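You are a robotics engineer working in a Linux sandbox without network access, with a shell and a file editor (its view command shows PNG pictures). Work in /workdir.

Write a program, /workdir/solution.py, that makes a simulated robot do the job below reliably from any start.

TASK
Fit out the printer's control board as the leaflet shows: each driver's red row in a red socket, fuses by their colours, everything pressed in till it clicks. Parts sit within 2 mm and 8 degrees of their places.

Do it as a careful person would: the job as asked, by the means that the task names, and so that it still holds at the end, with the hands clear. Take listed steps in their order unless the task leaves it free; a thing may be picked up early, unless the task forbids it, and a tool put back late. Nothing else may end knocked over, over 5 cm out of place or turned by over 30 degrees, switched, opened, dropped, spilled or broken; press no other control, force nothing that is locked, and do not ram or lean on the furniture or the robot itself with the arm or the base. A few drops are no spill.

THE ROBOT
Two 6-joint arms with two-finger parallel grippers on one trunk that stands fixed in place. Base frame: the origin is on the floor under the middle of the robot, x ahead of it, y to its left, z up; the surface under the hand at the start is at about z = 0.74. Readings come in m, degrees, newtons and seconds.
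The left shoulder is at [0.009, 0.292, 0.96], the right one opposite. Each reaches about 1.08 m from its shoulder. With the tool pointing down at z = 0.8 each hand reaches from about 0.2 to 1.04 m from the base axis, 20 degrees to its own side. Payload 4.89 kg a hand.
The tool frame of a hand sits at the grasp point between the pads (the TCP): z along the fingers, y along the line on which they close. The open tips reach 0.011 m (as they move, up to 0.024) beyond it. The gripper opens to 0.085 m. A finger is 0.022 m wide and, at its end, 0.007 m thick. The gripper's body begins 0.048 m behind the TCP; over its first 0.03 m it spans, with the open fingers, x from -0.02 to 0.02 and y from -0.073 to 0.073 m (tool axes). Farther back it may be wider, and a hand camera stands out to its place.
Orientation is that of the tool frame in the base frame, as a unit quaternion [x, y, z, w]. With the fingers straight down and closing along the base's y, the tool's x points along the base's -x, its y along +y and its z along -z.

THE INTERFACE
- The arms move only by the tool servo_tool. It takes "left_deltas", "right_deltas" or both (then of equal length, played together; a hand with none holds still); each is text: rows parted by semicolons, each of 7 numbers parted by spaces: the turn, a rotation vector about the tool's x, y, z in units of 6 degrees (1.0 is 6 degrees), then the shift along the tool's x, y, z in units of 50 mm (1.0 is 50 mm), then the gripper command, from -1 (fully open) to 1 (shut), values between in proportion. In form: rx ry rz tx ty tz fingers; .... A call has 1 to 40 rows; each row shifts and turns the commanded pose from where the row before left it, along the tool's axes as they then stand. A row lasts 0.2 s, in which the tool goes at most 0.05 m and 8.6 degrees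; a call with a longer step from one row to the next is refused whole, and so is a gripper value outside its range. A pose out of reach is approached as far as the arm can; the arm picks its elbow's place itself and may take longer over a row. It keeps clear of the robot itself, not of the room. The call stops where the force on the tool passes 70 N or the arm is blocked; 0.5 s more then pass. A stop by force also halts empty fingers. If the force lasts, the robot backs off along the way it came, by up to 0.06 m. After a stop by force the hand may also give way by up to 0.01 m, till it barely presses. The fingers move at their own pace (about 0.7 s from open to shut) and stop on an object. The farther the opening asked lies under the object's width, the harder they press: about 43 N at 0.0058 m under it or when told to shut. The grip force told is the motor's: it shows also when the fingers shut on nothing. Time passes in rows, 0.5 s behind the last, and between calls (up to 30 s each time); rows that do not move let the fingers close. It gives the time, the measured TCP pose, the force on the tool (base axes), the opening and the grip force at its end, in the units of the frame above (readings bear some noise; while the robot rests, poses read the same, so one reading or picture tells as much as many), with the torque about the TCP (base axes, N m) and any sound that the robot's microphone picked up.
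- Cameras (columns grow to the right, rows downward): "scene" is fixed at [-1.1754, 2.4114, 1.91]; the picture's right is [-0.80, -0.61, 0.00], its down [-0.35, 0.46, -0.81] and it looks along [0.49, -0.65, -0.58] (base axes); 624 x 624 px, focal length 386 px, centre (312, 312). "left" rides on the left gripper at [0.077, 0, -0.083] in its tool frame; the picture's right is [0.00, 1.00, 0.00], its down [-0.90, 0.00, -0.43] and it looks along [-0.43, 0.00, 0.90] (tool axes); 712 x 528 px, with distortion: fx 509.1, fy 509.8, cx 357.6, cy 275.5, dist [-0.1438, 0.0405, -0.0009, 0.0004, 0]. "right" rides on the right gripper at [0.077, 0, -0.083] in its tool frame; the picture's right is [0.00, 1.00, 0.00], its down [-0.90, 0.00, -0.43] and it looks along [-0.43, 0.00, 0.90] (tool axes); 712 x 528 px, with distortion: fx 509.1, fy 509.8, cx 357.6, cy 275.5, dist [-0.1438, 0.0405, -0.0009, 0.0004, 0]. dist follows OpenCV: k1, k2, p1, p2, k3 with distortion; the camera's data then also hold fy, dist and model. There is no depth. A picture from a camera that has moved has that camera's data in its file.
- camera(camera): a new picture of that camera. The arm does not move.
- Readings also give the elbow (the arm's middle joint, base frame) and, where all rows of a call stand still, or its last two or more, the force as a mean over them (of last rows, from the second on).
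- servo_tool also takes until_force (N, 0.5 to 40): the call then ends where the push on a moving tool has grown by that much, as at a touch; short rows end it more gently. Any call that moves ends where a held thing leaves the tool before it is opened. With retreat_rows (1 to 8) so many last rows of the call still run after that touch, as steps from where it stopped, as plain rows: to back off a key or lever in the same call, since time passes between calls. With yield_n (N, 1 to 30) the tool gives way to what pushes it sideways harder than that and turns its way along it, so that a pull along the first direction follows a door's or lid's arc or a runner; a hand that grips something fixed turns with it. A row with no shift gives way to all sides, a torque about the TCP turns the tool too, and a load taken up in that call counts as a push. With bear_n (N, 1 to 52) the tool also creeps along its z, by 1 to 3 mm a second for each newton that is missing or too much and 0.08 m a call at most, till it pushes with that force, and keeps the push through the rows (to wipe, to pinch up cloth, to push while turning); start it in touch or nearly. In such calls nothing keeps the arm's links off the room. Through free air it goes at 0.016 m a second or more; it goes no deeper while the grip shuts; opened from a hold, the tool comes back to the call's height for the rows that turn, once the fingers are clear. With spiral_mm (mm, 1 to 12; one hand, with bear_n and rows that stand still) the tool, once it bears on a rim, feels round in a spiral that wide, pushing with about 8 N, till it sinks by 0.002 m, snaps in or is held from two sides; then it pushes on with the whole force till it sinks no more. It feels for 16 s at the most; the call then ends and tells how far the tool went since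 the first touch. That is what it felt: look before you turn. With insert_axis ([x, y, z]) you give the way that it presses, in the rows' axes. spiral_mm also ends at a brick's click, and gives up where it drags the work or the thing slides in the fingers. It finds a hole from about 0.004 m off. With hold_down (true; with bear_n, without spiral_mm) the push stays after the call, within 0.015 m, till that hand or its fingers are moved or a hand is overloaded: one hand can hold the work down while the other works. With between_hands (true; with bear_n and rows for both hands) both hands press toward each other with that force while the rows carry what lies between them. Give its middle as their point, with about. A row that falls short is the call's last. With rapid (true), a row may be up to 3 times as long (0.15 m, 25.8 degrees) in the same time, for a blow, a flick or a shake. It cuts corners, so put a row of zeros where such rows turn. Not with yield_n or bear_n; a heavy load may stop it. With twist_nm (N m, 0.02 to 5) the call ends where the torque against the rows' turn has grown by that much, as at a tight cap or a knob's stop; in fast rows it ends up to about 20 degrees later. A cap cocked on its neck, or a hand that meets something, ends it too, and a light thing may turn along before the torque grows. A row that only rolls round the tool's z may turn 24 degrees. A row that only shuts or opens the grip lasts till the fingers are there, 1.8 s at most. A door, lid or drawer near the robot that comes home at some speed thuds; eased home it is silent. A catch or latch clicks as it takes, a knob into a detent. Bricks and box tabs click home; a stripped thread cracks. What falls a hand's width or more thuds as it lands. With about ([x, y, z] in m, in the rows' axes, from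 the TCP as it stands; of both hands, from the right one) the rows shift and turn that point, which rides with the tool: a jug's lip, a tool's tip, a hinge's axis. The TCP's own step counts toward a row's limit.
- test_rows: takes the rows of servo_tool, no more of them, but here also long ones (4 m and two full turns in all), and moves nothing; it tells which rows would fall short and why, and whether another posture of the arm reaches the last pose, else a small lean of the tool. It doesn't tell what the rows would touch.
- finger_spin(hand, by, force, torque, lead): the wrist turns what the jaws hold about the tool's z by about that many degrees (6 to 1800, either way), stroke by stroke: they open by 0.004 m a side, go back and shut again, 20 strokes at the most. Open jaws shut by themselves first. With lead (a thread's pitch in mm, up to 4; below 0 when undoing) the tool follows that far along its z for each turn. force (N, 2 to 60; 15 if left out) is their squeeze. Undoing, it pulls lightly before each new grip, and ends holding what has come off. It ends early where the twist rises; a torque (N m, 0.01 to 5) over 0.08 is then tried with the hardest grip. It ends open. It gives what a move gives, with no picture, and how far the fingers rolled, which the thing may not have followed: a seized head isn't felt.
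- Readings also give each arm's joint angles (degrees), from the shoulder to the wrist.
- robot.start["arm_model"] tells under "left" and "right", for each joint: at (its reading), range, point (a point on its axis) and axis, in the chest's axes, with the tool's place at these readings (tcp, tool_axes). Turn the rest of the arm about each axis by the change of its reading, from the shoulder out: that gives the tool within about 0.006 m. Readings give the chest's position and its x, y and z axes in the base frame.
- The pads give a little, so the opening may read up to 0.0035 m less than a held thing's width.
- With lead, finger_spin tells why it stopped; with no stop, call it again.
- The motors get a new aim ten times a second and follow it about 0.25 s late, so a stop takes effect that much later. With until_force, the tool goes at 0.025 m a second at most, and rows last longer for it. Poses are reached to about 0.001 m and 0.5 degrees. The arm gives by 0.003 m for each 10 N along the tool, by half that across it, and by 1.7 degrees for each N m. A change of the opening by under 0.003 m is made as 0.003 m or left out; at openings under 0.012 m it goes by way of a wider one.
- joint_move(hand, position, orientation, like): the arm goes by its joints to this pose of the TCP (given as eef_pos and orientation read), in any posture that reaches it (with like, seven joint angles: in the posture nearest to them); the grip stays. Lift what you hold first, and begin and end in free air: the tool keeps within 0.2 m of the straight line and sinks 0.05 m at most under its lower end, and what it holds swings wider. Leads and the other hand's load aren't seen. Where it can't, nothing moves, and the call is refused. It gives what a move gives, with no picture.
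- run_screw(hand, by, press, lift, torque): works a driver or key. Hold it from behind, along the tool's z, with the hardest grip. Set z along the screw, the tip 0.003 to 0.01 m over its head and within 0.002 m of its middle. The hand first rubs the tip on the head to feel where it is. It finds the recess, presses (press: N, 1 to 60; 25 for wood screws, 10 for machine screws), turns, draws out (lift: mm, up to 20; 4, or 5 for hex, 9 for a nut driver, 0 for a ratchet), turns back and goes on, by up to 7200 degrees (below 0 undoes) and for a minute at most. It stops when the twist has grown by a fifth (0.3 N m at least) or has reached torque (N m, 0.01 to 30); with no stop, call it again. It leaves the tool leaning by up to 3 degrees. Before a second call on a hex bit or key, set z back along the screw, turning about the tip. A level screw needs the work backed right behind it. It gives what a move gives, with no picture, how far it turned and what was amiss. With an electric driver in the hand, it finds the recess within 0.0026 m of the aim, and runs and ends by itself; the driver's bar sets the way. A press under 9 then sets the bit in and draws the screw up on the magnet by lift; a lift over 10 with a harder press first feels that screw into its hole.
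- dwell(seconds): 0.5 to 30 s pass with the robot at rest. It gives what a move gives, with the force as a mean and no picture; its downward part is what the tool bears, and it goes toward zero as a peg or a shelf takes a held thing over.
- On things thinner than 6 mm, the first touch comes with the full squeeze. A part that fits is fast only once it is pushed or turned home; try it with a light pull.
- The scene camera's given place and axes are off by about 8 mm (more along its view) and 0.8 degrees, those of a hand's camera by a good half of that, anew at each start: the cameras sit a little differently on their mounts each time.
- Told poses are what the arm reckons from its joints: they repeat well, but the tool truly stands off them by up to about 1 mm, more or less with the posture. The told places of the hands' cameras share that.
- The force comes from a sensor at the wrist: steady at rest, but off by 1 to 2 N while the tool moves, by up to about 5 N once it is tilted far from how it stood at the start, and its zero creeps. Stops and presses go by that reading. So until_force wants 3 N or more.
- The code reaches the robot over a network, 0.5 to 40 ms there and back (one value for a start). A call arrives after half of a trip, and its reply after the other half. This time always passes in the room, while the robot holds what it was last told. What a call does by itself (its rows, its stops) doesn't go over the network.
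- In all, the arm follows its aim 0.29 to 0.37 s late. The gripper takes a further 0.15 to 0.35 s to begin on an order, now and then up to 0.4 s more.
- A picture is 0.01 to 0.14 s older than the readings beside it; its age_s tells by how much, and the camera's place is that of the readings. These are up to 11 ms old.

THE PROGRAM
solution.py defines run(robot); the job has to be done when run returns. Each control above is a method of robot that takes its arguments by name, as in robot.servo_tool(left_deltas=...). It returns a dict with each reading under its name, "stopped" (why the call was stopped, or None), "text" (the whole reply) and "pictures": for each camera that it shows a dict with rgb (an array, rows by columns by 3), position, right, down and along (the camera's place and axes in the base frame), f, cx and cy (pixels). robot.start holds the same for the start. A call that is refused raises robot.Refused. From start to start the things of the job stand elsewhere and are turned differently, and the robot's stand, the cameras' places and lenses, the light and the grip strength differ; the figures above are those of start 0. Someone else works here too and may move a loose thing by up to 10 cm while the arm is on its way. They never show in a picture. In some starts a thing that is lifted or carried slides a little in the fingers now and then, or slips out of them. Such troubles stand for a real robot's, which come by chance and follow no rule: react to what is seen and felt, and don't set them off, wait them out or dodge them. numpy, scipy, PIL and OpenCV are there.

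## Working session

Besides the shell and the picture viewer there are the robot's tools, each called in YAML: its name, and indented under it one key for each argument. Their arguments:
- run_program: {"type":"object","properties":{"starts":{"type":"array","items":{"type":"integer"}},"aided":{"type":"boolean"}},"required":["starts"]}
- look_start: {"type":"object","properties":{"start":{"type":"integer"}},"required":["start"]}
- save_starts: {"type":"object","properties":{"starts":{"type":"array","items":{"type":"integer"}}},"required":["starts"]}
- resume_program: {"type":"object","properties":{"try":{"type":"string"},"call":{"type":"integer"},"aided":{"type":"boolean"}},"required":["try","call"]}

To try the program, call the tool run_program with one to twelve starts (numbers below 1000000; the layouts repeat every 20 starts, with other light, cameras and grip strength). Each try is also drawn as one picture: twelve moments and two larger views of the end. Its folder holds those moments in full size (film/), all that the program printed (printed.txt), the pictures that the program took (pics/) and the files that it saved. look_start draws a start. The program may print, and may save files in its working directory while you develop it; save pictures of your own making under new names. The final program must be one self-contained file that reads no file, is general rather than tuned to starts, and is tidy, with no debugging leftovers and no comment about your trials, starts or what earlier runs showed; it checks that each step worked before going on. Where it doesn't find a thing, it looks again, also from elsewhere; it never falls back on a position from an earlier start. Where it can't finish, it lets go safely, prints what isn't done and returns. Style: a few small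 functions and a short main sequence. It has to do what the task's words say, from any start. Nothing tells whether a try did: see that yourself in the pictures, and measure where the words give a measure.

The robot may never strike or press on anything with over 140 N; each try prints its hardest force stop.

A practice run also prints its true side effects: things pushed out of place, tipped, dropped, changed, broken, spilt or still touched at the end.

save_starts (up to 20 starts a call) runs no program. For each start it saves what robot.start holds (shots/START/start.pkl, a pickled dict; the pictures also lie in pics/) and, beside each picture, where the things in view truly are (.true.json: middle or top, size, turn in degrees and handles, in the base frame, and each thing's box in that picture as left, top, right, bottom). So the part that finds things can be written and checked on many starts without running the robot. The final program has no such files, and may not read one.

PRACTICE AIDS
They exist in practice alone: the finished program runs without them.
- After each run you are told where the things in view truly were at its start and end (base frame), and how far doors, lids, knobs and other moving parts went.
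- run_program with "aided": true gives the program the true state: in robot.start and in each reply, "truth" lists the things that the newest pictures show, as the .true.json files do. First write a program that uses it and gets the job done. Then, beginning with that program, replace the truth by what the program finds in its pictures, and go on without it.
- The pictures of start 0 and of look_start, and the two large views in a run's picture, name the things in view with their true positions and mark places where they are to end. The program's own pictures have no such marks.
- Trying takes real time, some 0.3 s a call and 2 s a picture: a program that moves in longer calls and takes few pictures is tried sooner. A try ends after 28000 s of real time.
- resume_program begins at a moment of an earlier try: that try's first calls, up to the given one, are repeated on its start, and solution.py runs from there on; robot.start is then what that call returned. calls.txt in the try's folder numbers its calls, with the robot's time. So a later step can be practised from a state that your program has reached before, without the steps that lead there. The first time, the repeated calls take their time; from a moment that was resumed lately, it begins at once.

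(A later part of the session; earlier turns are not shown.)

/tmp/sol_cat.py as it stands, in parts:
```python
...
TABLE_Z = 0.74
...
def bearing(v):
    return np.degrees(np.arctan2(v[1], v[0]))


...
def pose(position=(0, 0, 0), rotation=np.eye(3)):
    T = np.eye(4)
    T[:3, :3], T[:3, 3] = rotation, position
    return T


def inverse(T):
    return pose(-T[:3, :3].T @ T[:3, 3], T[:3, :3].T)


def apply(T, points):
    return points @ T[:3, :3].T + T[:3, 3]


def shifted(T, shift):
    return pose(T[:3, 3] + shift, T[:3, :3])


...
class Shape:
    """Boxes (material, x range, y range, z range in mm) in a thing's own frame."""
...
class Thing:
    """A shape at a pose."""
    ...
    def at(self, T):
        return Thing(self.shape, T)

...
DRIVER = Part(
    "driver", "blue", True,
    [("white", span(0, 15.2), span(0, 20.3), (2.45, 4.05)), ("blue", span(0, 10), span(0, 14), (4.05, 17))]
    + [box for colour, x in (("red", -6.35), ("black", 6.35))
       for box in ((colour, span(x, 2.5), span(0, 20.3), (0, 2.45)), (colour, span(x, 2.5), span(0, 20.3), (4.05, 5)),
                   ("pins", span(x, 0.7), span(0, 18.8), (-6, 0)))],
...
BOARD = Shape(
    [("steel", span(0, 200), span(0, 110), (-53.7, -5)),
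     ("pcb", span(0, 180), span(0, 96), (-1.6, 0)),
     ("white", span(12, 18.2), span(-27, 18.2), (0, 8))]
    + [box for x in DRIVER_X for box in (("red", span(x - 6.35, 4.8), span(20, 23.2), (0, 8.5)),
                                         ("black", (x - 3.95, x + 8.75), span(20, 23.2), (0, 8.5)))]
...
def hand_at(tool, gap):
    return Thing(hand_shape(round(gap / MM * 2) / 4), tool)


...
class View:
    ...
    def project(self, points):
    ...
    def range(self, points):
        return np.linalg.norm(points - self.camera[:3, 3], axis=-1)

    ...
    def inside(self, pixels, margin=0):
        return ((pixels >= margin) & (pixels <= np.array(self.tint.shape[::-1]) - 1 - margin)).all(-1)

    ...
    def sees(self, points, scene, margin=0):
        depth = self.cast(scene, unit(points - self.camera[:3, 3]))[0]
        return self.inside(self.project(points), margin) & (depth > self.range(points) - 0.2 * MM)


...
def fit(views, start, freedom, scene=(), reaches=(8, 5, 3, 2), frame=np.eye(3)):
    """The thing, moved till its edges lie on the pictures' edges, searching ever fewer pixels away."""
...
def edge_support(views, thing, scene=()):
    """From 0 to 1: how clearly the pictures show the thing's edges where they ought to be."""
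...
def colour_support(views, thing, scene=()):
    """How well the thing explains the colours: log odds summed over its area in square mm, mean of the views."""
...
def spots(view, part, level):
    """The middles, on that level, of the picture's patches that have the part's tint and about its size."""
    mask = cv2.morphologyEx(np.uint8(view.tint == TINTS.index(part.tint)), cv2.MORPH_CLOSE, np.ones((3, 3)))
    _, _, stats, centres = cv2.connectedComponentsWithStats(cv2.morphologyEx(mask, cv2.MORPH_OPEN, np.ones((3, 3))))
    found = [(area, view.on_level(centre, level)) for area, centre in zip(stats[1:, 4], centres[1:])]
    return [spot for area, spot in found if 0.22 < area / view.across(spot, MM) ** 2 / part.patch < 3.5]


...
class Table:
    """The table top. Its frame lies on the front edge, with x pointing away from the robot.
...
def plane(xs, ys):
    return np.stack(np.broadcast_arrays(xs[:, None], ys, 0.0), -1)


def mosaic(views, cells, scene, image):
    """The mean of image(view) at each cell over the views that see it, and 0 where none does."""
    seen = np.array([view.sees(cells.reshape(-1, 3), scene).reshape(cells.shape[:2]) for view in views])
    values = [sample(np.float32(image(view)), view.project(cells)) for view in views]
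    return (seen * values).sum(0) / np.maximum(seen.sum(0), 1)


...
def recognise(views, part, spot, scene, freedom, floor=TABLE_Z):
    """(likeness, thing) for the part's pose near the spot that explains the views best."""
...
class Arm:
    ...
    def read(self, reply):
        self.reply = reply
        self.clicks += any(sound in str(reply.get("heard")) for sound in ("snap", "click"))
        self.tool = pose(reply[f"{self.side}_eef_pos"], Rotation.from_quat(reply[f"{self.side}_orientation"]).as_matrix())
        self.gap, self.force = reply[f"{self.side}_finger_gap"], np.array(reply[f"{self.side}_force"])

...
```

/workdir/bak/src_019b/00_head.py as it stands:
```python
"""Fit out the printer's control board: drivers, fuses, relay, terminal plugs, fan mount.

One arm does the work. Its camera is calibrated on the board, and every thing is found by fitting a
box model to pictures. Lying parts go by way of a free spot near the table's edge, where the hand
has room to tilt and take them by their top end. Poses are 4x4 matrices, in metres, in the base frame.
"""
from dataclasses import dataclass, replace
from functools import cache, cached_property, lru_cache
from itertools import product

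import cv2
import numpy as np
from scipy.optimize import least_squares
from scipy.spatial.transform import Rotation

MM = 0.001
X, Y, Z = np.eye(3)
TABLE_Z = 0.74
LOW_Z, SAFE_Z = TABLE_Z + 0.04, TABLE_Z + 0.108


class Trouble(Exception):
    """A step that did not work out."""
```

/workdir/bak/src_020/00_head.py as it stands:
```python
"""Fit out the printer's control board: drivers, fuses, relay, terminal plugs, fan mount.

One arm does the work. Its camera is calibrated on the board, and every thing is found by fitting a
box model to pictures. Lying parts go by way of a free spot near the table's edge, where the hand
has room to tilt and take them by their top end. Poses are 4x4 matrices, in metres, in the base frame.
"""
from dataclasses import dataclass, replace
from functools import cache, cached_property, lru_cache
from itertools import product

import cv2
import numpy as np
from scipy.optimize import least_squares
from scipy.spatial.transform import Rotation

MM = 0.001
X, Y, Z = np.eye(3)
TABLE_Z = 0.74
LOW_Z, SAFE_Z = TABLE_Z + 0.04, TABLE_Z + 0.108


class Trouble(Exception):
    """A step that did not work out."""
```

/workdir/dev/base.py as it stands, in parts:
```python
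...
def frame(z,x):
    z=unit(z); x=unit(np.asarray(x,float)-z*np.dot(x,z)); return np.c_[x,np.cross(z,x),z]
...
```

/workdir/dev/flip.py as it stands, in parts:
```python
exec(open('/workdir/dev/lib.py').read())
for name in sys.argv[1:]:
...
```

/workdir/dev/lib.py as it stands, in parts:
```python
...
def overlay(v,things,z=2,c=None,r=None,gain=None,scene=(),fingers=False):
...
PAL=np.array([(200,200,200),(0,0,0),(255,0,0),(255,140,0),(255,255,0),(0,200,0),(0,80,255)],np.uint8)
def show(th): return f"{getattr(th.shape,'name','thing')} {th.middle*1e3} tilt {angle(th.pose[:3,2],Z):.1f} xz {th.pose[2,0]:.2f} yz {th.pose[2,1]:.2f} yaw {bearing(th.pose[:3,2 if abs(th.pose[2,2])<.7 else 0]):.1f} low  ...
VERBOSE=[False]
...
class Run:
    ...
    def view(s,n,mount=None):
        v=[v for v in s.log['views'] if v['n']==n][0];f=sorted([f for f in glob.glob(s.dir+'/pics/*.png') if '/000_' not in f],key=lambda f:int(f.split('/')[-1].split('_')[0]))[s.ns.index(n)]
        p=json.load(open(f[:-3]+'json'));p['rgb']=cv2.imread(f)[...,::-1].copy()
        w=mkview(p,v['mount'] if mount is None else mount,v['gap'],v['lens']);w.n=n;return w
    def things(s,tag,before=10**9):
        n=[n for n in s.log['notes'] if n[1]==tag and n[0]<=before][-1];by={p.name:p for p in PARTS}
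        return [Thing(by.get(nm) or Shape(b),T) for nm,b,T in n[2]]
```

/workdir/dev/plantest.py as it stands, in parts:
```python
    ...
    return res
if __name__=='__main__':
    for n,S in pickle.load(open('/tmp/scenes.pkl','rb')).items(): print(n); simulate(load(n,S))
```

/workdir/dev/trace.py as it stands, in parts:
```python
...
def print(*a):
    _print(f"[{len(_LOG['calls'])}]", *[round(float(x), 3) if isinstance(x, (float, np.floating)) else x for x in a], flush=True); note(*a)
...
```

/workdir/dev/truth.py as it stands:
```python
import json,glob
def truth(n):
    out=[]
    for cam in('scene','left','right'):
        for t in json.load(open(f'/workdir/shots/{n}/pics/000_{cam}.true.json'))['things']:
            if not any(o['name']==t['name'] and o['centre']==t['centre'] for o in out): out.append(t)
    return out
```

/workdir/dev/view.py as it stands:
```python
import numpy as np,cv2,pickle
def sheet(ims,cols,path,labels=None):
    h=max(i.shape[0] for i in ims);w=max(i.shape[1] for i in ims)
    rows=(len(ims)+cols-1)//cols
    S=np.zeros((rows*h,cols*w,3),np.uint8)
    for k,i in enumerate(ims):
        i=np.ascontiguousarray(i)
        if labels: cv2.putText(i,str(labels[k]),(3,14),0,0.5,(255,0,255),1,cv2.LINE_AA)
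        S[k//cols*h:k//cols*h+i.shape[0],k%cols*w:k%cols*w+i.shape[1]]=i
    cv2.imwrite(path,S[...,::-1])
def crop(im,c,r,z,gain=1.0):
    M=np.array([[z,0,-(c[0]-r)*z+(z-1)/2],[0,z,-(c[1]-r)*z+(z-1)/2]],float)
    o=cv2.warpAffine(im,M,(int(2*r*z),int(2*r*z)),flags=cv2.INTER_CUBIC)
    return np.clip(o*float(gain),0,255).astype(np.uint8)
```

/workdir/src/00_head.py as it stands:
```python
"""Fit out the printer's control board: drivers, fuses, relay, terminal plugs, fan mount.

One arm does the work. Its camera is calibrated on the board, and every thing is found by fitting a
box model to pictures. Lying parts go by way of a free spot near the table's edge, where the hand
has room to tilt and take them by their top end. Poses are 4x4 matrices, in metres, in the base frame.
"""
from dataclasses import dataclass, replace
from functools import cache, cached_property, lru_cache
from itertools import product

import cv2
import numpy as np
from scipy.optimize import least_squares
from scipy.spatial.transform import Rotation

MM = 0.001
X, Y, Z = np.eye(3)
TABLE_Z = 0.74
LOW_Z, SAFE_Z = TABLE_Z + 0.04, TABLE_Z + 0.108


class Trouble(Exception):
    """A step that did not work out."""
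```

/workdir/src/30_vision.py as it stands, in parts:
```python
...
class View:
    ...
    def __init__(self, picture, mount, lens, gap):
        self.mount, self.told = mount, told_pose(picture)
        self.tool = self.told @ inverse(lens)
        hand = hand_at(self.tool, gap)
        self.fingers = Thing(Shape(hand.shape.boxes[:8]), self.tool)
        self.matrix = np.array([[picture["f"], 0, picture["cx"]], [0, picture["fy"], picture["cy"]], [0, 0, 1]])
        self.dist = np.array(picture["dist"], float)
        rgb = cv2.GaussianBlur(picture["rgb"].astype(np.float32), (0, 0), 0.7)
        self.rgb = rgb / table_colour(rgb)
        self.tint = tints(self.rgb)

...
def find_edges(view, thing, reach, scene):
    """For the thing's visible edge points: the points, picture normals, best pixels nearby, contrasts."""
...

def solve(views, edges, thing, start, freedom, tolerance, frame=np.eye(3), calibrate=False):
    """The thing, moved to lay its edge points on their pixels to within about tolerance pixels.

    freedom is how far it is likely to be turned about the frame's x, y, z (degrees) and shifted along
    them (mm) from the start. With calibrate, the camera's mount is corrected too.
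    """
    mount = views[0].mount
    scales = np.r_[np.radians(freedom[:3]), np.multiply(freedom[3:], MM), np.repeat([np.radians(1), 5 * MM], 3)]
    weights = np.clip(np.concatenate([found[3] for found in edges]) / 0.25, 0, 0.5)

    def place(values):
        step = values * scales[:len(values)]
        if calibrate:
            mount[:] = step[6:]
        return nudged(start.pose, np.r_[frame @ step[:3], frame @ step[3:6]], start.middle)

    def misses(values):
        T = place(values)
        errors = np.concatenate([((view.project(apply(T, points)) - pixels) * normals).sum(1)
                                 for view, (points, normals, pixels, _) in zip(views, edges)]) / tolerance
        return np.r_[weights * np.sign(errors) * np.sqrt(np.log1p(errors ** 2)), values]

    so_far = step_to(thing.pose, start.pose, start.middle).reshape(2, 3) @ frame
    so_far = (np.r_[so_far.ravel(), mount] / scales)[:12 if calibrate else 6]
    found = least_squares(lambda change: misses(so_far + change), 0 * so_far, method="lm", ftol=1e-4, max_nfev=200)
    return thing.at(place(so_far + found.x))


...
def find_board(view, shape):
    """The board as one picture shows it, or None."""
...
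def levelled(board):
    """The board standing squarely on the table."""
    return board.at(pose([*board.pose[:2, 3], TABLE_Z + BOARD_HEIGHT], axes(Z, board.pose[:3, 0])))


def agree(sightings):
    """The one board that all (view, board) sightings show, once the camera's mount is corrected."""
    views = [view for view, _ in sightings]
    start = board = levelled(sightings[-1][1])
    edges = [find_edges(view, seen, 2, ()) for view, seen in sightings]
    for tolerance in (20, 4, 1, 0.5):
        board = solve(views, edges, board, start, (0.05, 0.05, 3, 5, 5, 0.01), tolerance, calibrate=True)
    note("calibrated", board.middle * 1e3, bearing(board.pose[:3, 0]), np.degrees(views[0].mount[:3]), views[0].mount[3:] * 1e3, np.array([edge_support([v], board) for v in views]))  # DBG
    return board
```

View /workdir/v/a.png

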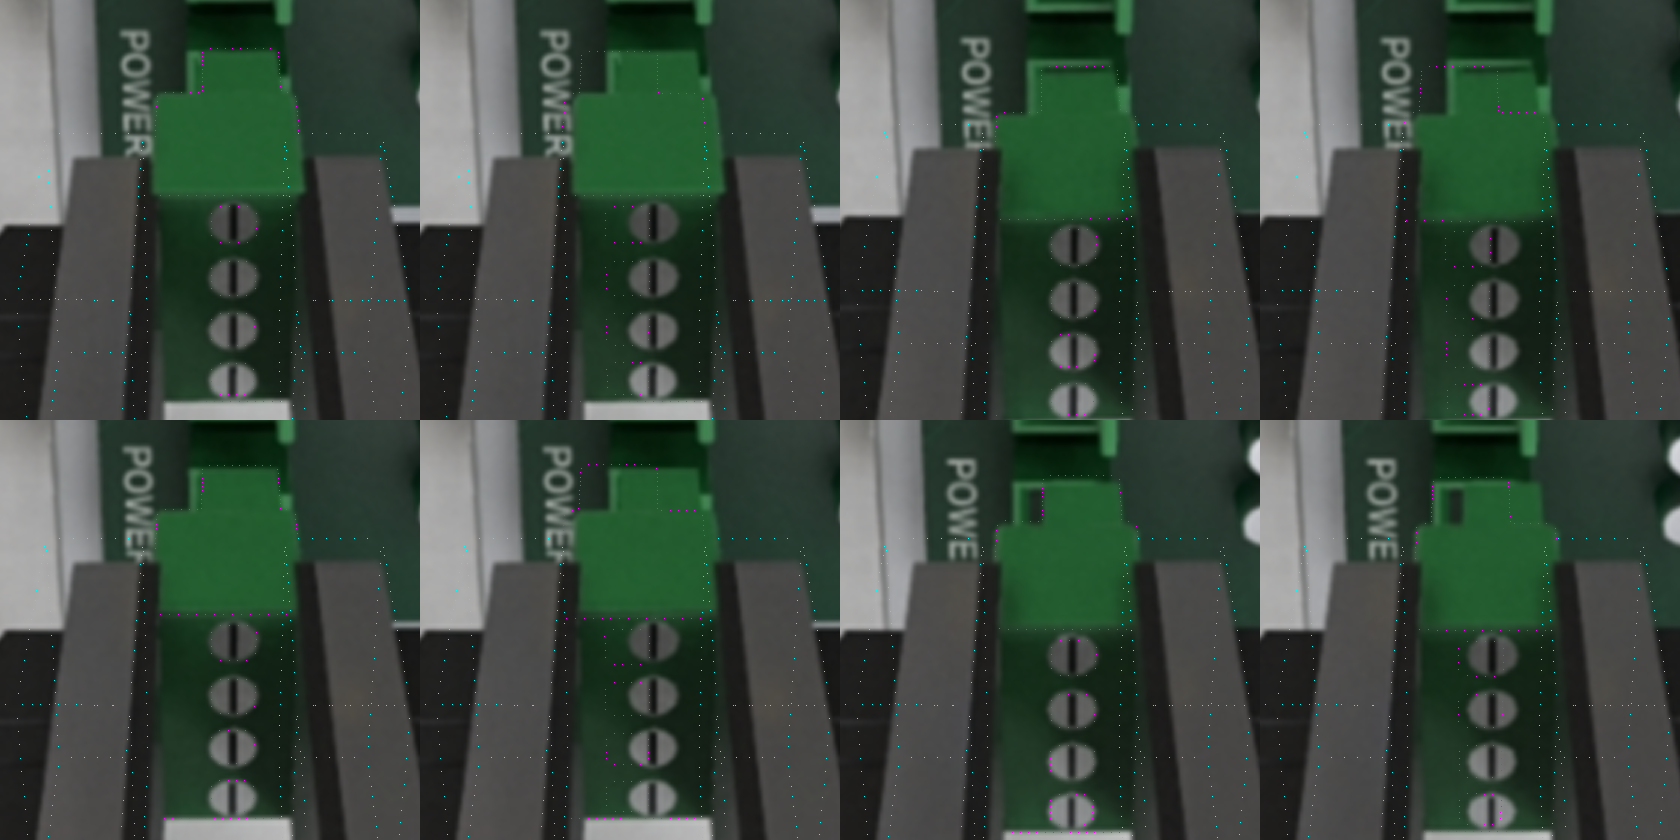

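```bash
cd /workdir && for s in 2 5 7 9; do echo == $s; grep calibrated runs/020_start$s/notes.txt | cut -c1-200; python3 - $s <<'E'
import sys
exec(open('dev/lib.py').read())
R=Run('020_start'+sys.argv[1]); last=-99; out=[]
for n,tag,th,more in R.log['notes']:
    if tag=='sight':
        if n-last>14:
            v=R.view(n); held,board,gripped=R.things('sight',n)
            f=fit([v],gripped,(0.3,3,0.3,2,1.5,2),[board],frame=v.tool[:3,:3])
            y=(f.middle-v.tool[:3,3])@v.tool[:3,1]*1e3
            out.append(f"{held.shape.name[:6]} {y:+.2f} ({edge_support([v],f,[board]):.2f})")
        last=n
print(' | '.join(out))
E
done
```

```text
== 2
[23] calibrated [ 832.5  -260.57  786.35] -90.394 [-0.23 -0.81 -0.05] [ 2.09 -2.27 -4.6 ] [0.58 0.61 0.55 0.55]
driver -0.73 (0.60) | driver +0.95 (0.62) | driver +0.13 (0.65) | driver +1.00 (0.64) | driver -0.00 (0.61) | red fu -0.92 (0.70) | blue f -0.53 (0.77) | yellow -0.75 (0.67) | relay -0.32 (0.47) | plug -0.94 (0.68) | plug -1.01 (0.80) | fan mo -0.88 (0.64)
== 5
[23] calibrated [684.13 520.5  786.37] 96.499 [ 0.43  0.13 -0.05] [-0.1  -2.87  7.86] [0.56 0.49 0.58 0.67]
driver +1.02 (0.59) | driver +0.23 (0.63) | driver +1.64 (0.64) | driver +0.23 (0.60) | driver +0.22 (0.27) | driver +1.66 (0.70) | driver +0.36 (0.58) | red fu +1.30 (0.83) | blue f +1.02 (0.77) | yellow +1.01 (0.76) | relay +1.07 (0.64) | plug +1.02 (0.64) | plug +0.99 (0.62) | plug +1.00 (0.58) | plug +1.02 (0.70) | plug +0.21 (0.46) | fan mo +0.95 (0.62)
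== 7
[26] calibrated [ 850.37 -170.94  786.34] 75.604 [-0.26 -0.14 -0.28] [ 4.49 -2.43 -8.07] [0.53 0.64 0.46 0.59]
driver -1.33 (0.59) | driver +0.00 (0.63) | driver +0.17 (0.69) | driver +0.89 (0.68) | red fu +0.66 (0.71) | blue f +0.49 (0.80) | yellow +0.70 (0.81) | relay +1.13 (0.77) | plug +1.06 (0.73) | plug +0.66 (0.60) | fan mo +1.03 (0.60)
== 9
[22] calibrated [ 872.15 -145.46  786.34] 88.151 [ 0.36 -0.28 -0.22] [-1.06 -1.74 -4.  ] [0.53 0.53 0.5  0.59]
driver -0.00 (0.70) | driver +0.63 (0.63) | driver +0.45 (0.64) | driver +1.08 (0.22) | red fu -0.16 (0.71) | blue f -0.34 (0.52) | yellow -0.26 (0.59) | relay +0.37 (0.65) | fan mo -0.54 (0.65)
```

```bash
cd /workdir && cat > /tmp/a.py <<'E'
exec(open('dev/lib.py').read())
ims=[]
for s in (2,5,7,9):
    R=Run(f'020_start{s}'); n=[k for k in R.ns if k>30][0]; v=R.view(n); print(v.mount[3:]*1e3,R.log['views'][R.ns.index(n)]['gap'])
    for side in (-1,1):
        c=v.project(apply(v.tool,np.array([0.005,side*0.046,0.0]))).astype(int)
        ims.append(overlay(v,[],z=3,c=c,r=70,fingers=True,gain=250))
sheet(ims,4,'v/a.png')
E
python3 /tmp/a.py
```

```text
[ 2.087 -2.271 -4.6  ] 0.0851
[-0.101 -2.87   7.861] 0.0853
[ 4.488 -2.429 -8.073] 0.0853
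[-1.06  -1.742 -4.   ] 0.0853
```

View /workdir/v/a.png

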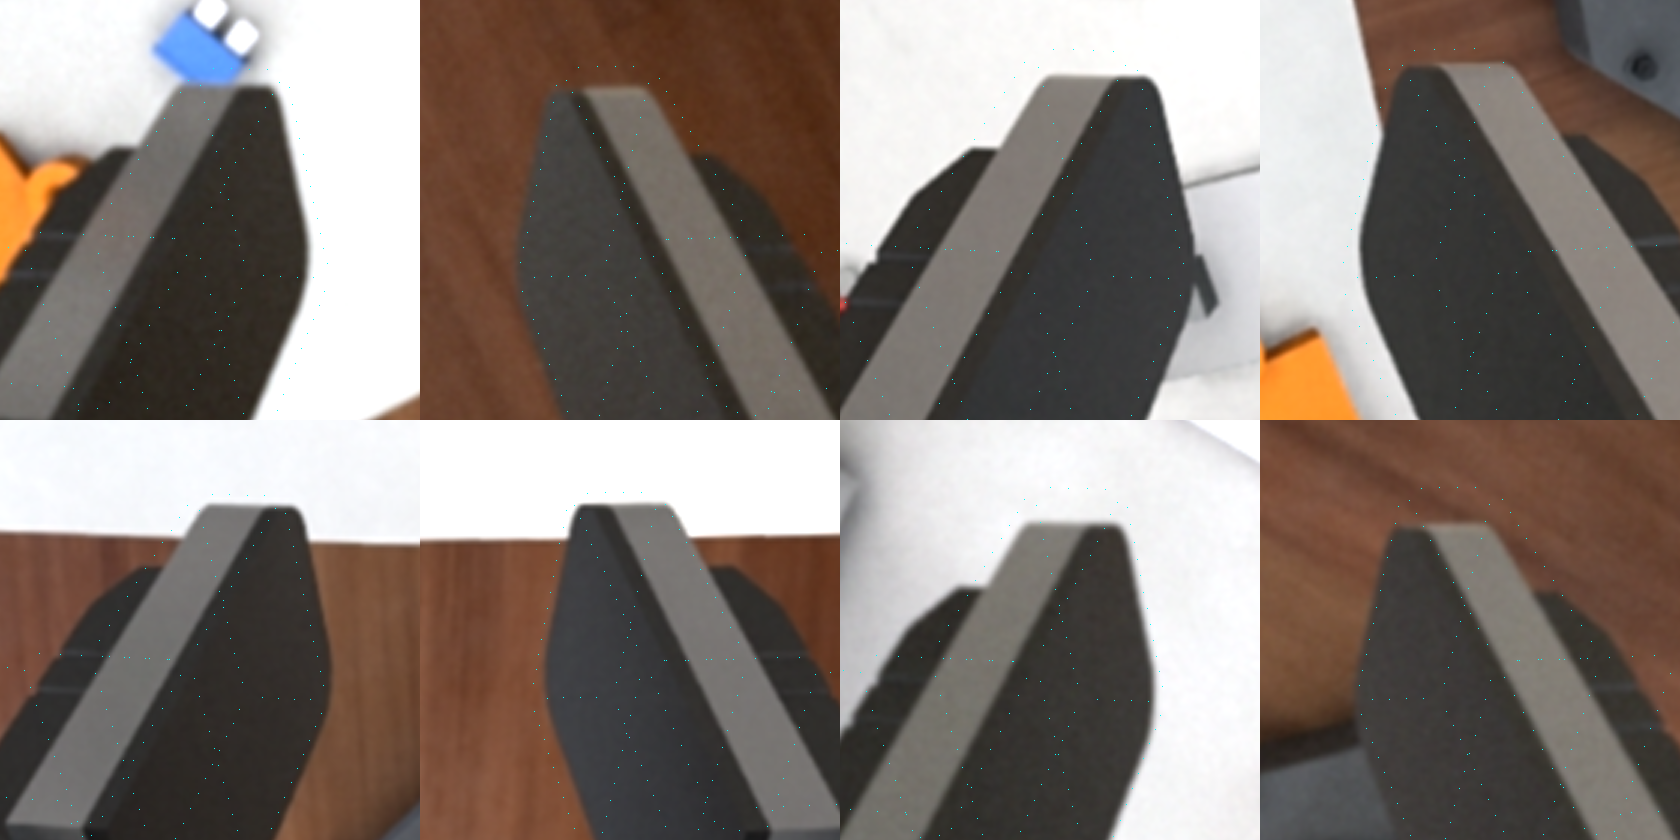

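```bash
cd /workdir && python3 - <<'E'
import re
s=open('src/30_vision.py').read()
s=s.replace('''        hand = hand_at(self.tool, gap)
        self.fingers = Thing(Shape(hand.shape.boxes[:8]), self.tool)
''','''        self.fingers = Thing(Shape(hand_at(self.tool, gap).shape.boxes[:8]), self.tool)
''')
s=s.replace('''def solve(views, edges, thing, start, freedom, tolerance, frame=np.eye(3), calibrate=False):''','''def solve(views, edges, thing, start, freedom, tolerance, frame=np.eye(3), calibrate=None):''')
s=s.replace('''    them (mm) from the start. With calibrate, the camera's mount is corrected too.
''','''    them (mm) from the start. With calibrate, a function that gives further misses, the camera's mount
    is corrected too.
''')
s=s.replace('''np.log1p(errors ** 2)), values]''','''np.log1p(errors ** 2)), values, calibrate() if calibrate else []]''')
old=s[s.index('def agree('):]
new='''def between_fingers(view):
    """The point midway between the fingertips as the picture shows it, in the camera's frame."""
    tips, bare = Thing(Shape(view.fingers.shape.boxes[::4]), view.tool), copy(view)
    bare.fingers = tips.at(shifted(view.tool, Z))
    seen = fit([bare], tips, (0.1, 0.1, 0.5, 1.5, 2, 1.5), reaches=(14, 10, 6, 3, 2), frame=view.tool[:3, :3])
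    note("fingers", (seen.middle - tips.middle) @ view.tool[:3, :3] * 1e3, edge_support([bare], seen))  # DBG
    return apply(inverse(view.camera), seen.middle)


def agree(sightings):
    """The one board that all (view, board) sightings show, once the camera's mount is corrected.

    The last round also makes the fingers appear in the middle of the hand.
    """
    views = [view for view, _ in sightings]
    start = board = levelled(sightings[-1][1])
    edges, freedom = [find_edges(view, seen, 2, ()) for view, seen in sightings], (0.05, 0.05, 3, 5, 5, 0.01)
    for tolerance in (20, 4, 1):
        board = solve(views, edges, board, start, freedom, tolerance, calibrate=list)
    middle = np.median([between_fingers(view) for view in views], axis=0)
    board = solve(views, edges, board, start, freedom, 0.5,
                  calibrate=lambda: [apply(inverse(views[0].tool) @ views[0].camera, middle)[1] / (0.01 * MM)])
    note("calibrated", board.middle * 1e3, bearing(board.pose[:3, 0]), np.degrees(views[0].mount[:3]), views[0].mount[3:] * 1e3, np.array([edge_support([v], board) for v in views]))  # DBG
    return board
'''
s=s.replace(old,new)
open('src/30_vision.py','w').write(s)
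s=open('src/00_head.py').read()
s=s.replace('from dataclasses','from copy import copy\nfrom dataclasses')
open('src/00_head.py','w').write(s)
E
cat > dev/recal.py <<'E'
exec(open('dev/lib.py').read())
def recal(R):
    n=[int(l[1:l.index(']')]) for l in open(R.dir+'/notes.txt') if 'calibrated' in l][0]
    mount=np.zeros(6); S=[]
    for k in [k for k in R.ns if k<=n][-4:]:
        v=R.view(k,mount); S.append((v,find_board(v,BOARD)))
    agree([s for s in S if s[1]]); return mount
if __name__=='__main__':
  for name in sys.argv[1:]:
    R=Run(name); VERBOSE[0]=True; print('==',name); _n=note
    def note(*a):
        if a[0]!='board': _n(*a)
    mount=recal(R); note=_n; VERBOSE[0]=False; last=-99; out=[]
    for n,tag,th,more in R.log['notes']:
        if tag=='sight':
            if n-last>14:
                v=R.view(n,mount); held,board,gripped=R.things('sight',n)
                f=fit([v],gripped,(0.3,3,0.3,2,1.5,2),[board],frame=v.tool[:3,:3])
                y=(f.middle-v.tool[:3,3])@v.tool[:3,1]*1e3
                out.append(f"{held.shape.name[:6]} {y:+.2f} ({edge_support([v],f,[board]):.2f})")
            last=n
    print(' | '.join(out))
E
python3 dev/recal.py 020_start2 020_start5 020_start7 020_start9
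```

```text
== 020_start2
fingers [ 1.773 -0.798 -0.565] 0.233
fingers [ 1.1   -0.829 -0.581] 0.308
fingers [ 1.149 -0.839 -0.628] 0.275
fingers [ 1.049 -0.861 -0.61 ] 0.28
calibrated [ 832.492 -260.619  786.356] -89.999 [-0.158 -0.986 -0.45 ] [ 3.079 -1.966 -4.503] [0.585 0.608 0.554 0.546]
driver -0.06 (0.64) | driver +0.90 (0.60) | driver -1.25 (0.58) | driver +1.73 (0.58) | driver +0.00 (0.62) | red fu -0.23 (0.67) | blue f +0.15 (0.80) | yellow -0.08 (0.73) | relay +0.41 (0.46) | plug -0.25 (0.70) | plug -0.32 (0.80) | fan mo -0.20 (0.60)
== 020_start5
fingers [0.364 0.731 0.402] 0.33
fingers [-0.881  0.764  0.406] 0.204
fingers [0.366 0.75  0.422] 0.287
fingers [0.38  0.711 0.392] 0.32
calibrated [684.154 520.504 786.37 ] 95.922 [0.399 0.332 0.531] [-1.191 -2.964  7.776] [0.563 0.482 0.59  0.673]
driver +0.15 (0.64) | driver -0.10 (0.63) | driver +0.82 (0.61) | driver -0.59 (0.62) | driver +0.22 (0.24) | driver +0.77 (0.67) | driver +0.83 (0.61) | red fu +0.24 (0.86) | blue f +0.02 (0.85) | yellow +0.05 (0.85) | relay +0.19 (0.73) | plug +0.12 (0.67) | plug -0.03 (0.63) | plug +0.10 (0.64) | plug +0.13 (0.68) | plug +0.16 (0.54) | fan mo +0.03 (0.66)
== 020_start7
fingers [1.143 0.997 1.151] 0.292
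fingers [1.152 1.044 1.152] 0.273
fingers [1.235 0.97  1.131] 0.321
calibrated [ 850.504 -170.914  786.348] 75.072 [-0.473  0.04   0.201] [ 3.459 -3.454 -7.87 ] [0.624 0.497 0.564]
driver +0.53 (0.61) | driver +1.25 (0.64) | driver +0.95 (0.70) | driver +0.17 (0.67) | red fu +0.00 (0.72) | blue f -0.30 (0.82) | yellow -0.11 (0.84) | relay +0.36 (0.79) | plug +0.31 (0.71) | plug -0.19 (0.57) | fan mo +0.25 (0.63)
== 020_start9
fingers [ 0.444 -0.492 -0.188] 0.261
fingers [ 0.768 -0.551 -0.201] 0.215
fingers [ 1.21  -0.597 -0.199] 0.238
fingers [ 0.452 -0.491 -0.149] 0.254
calibrated [ 872.148 -145.466  786.339] 88.254 [ 0.38  -0.386 -0.359] [-0.522 -1.644 -4.021] [0.528 0.52  0.501 0.593]
driver -0.00 (0.72) | driver +0.95 (0.64) | driver +0.79 (0.63) | driver +1.45 (0.21) | red fu +0.16 (0.72) | blue f -0.01 (0.52) | yellow +0.06 (0.59) | relay +0.69 (0.64) | fan mo -0.20 (0.66)
```

```bash
cd /workdir && python3 - <<'E'
exec(open('dev/lib.py').read())
for n in (2,5,7,9): print(n,[t['yaw'] for t in truth(n) if 'unit' in t['name']])
R=Run('020_start9')
ns=[k for k in R.ns if 355<k<=378]; print(ns)
board=R.things('scene',378)[0]
P=np.array([0.719,-0.08,0.752]); ims=[]
for k in ns:
    v=R.view(k); c=v.project(P)
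    if not v.inside(c): continue
    sp=[s for s in spots(v,DRIVER,TABLE_Z+7*MM) if np.linalg.norm(s-P)<0.03]
    print(k,c,v.sees(P[None],[board],12),sp)
    things=[]
    for s in sp:
        sc,th=recognise([v],DRIVER,s,[board],(1,1,10,2,2,0.5)); print('   ',sc,th and show(th), th and edge_support([v],th,[board]), th and colour_support([v],th,[board])/DRIVER.area); things+=[th] if th else []
    ims.append(overlay(v,things,z=5,c=c.astype(int),r=35)); ims.append(crop(PAL[v.tint],c.astype(int),35,5))
sheet(ims,4,'v/a.png')
E
```

```text
2 [-90.0]
5 [96.0]
7 [76.0]
9 [88.0]
[357, 360, 363, 367, 370, 374, 378]
357 [502.658 501.002] [ True] [array([ 0.726, -0.078,  0.747])]
    0.6283360113917744 driver [720.103 -79.625 751.514] tilt 179.6 xz -0.01 yz -0.00 yaw 18.8 low -0.0 0.5397513824358819 0.5905641930392834
360 [659.19  128.974] [ True] [array([ 0.718, -0.072,  0.747])]
    0 None None None
363 [254.528 232.073] [ True] []
374 [264.355 514.581] [ True] []
```

View /workdir/v/a.png

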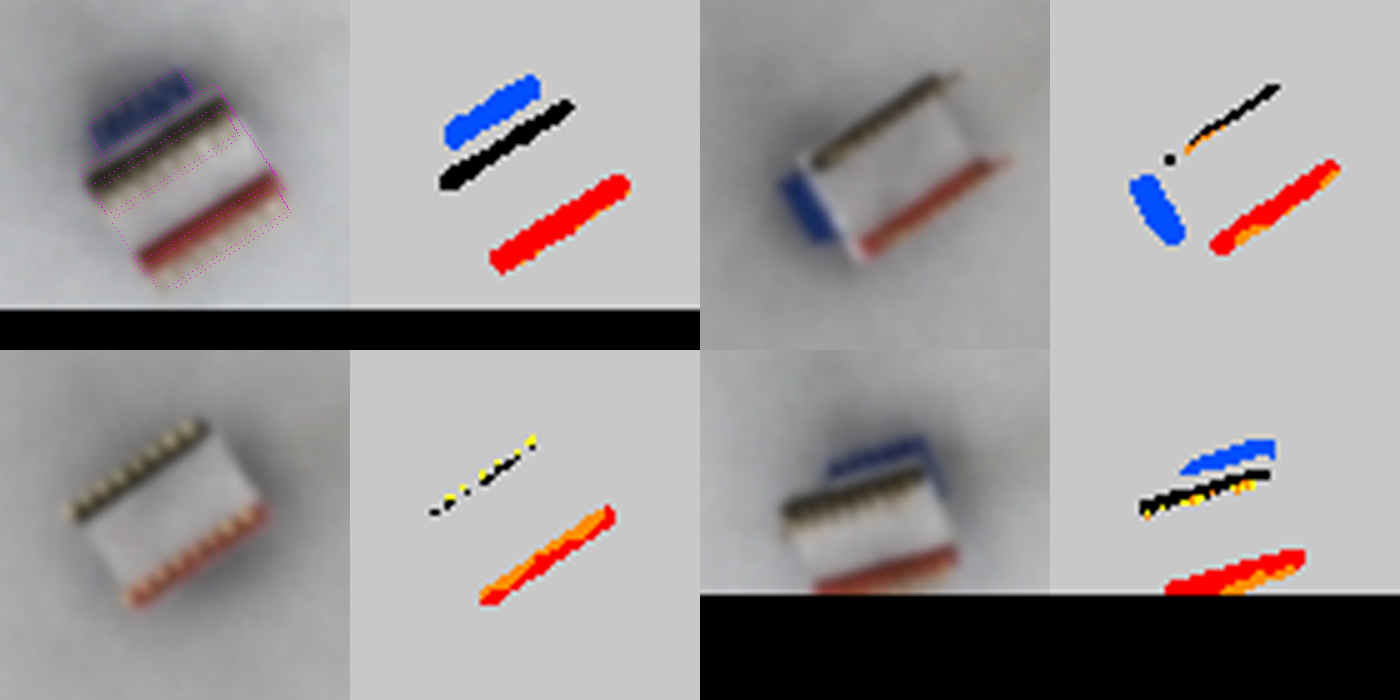

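```bash
cd /workdir && cat > /tmp/a.py <<'E'
exec(open('dev/lib.py').read())
ims=[]
for name in ('016_start0','020_start2','020_start5','020_start7','020_start9'):
    R=Run(name); sc=[n for n in R.log['notes'] if n[1]=='scene'][0]; n=sc[0]
    views=[R.view(k) for k in R.ns if k<=n][-6:]; board=R.things('scene',n)[0]
    T=Table(views,board); print(name,T.yaw,T.ends,T.pose[:2,3])
    cells=apply(T.pose,plane(np.arange(0.2,-0.2,-0.002),np.arange(0.7,-0.7,-0.002)))
    rgb=np.dstack([mosaic(views,cells,[board],lambda v:v.rgb[...,c]) for c in range(3)])
    pale=mosaic(views,cells,[board],lambda v:(v.tint==0)-0.5)
    im=np.clip(rgb*200,0,255).astype(np.uint8); im2=np.uint8(np.dstack([np.sign(pale)*100+128]*3))
    for e in T.ends:
        x=int((0.7-e)/0.002); im[:,max(0,min(x,699))]=(255,0,255)
    ims+=[im,im2]
sheet(ims,2,'v/a.png')
E
python3 /tmp/a.py
```

```text
016_start0 -0.453984909253462 [-0.438  0.462] [ 0.594 -0.175]
020_start2 -0.3802735617624293 [-0.457  0.446] [ 0.597 -0.259]
020_start5 44.76464909264925 [-0.397  0.485] [0.502 0.34 ]
020_start7 0.13425638719392907 [-0.444  0.493] [ 0.598 -0.172]
020_start9 0.03143161714663556 [-0.47   0.464] [ 0.6   -0.146]
```

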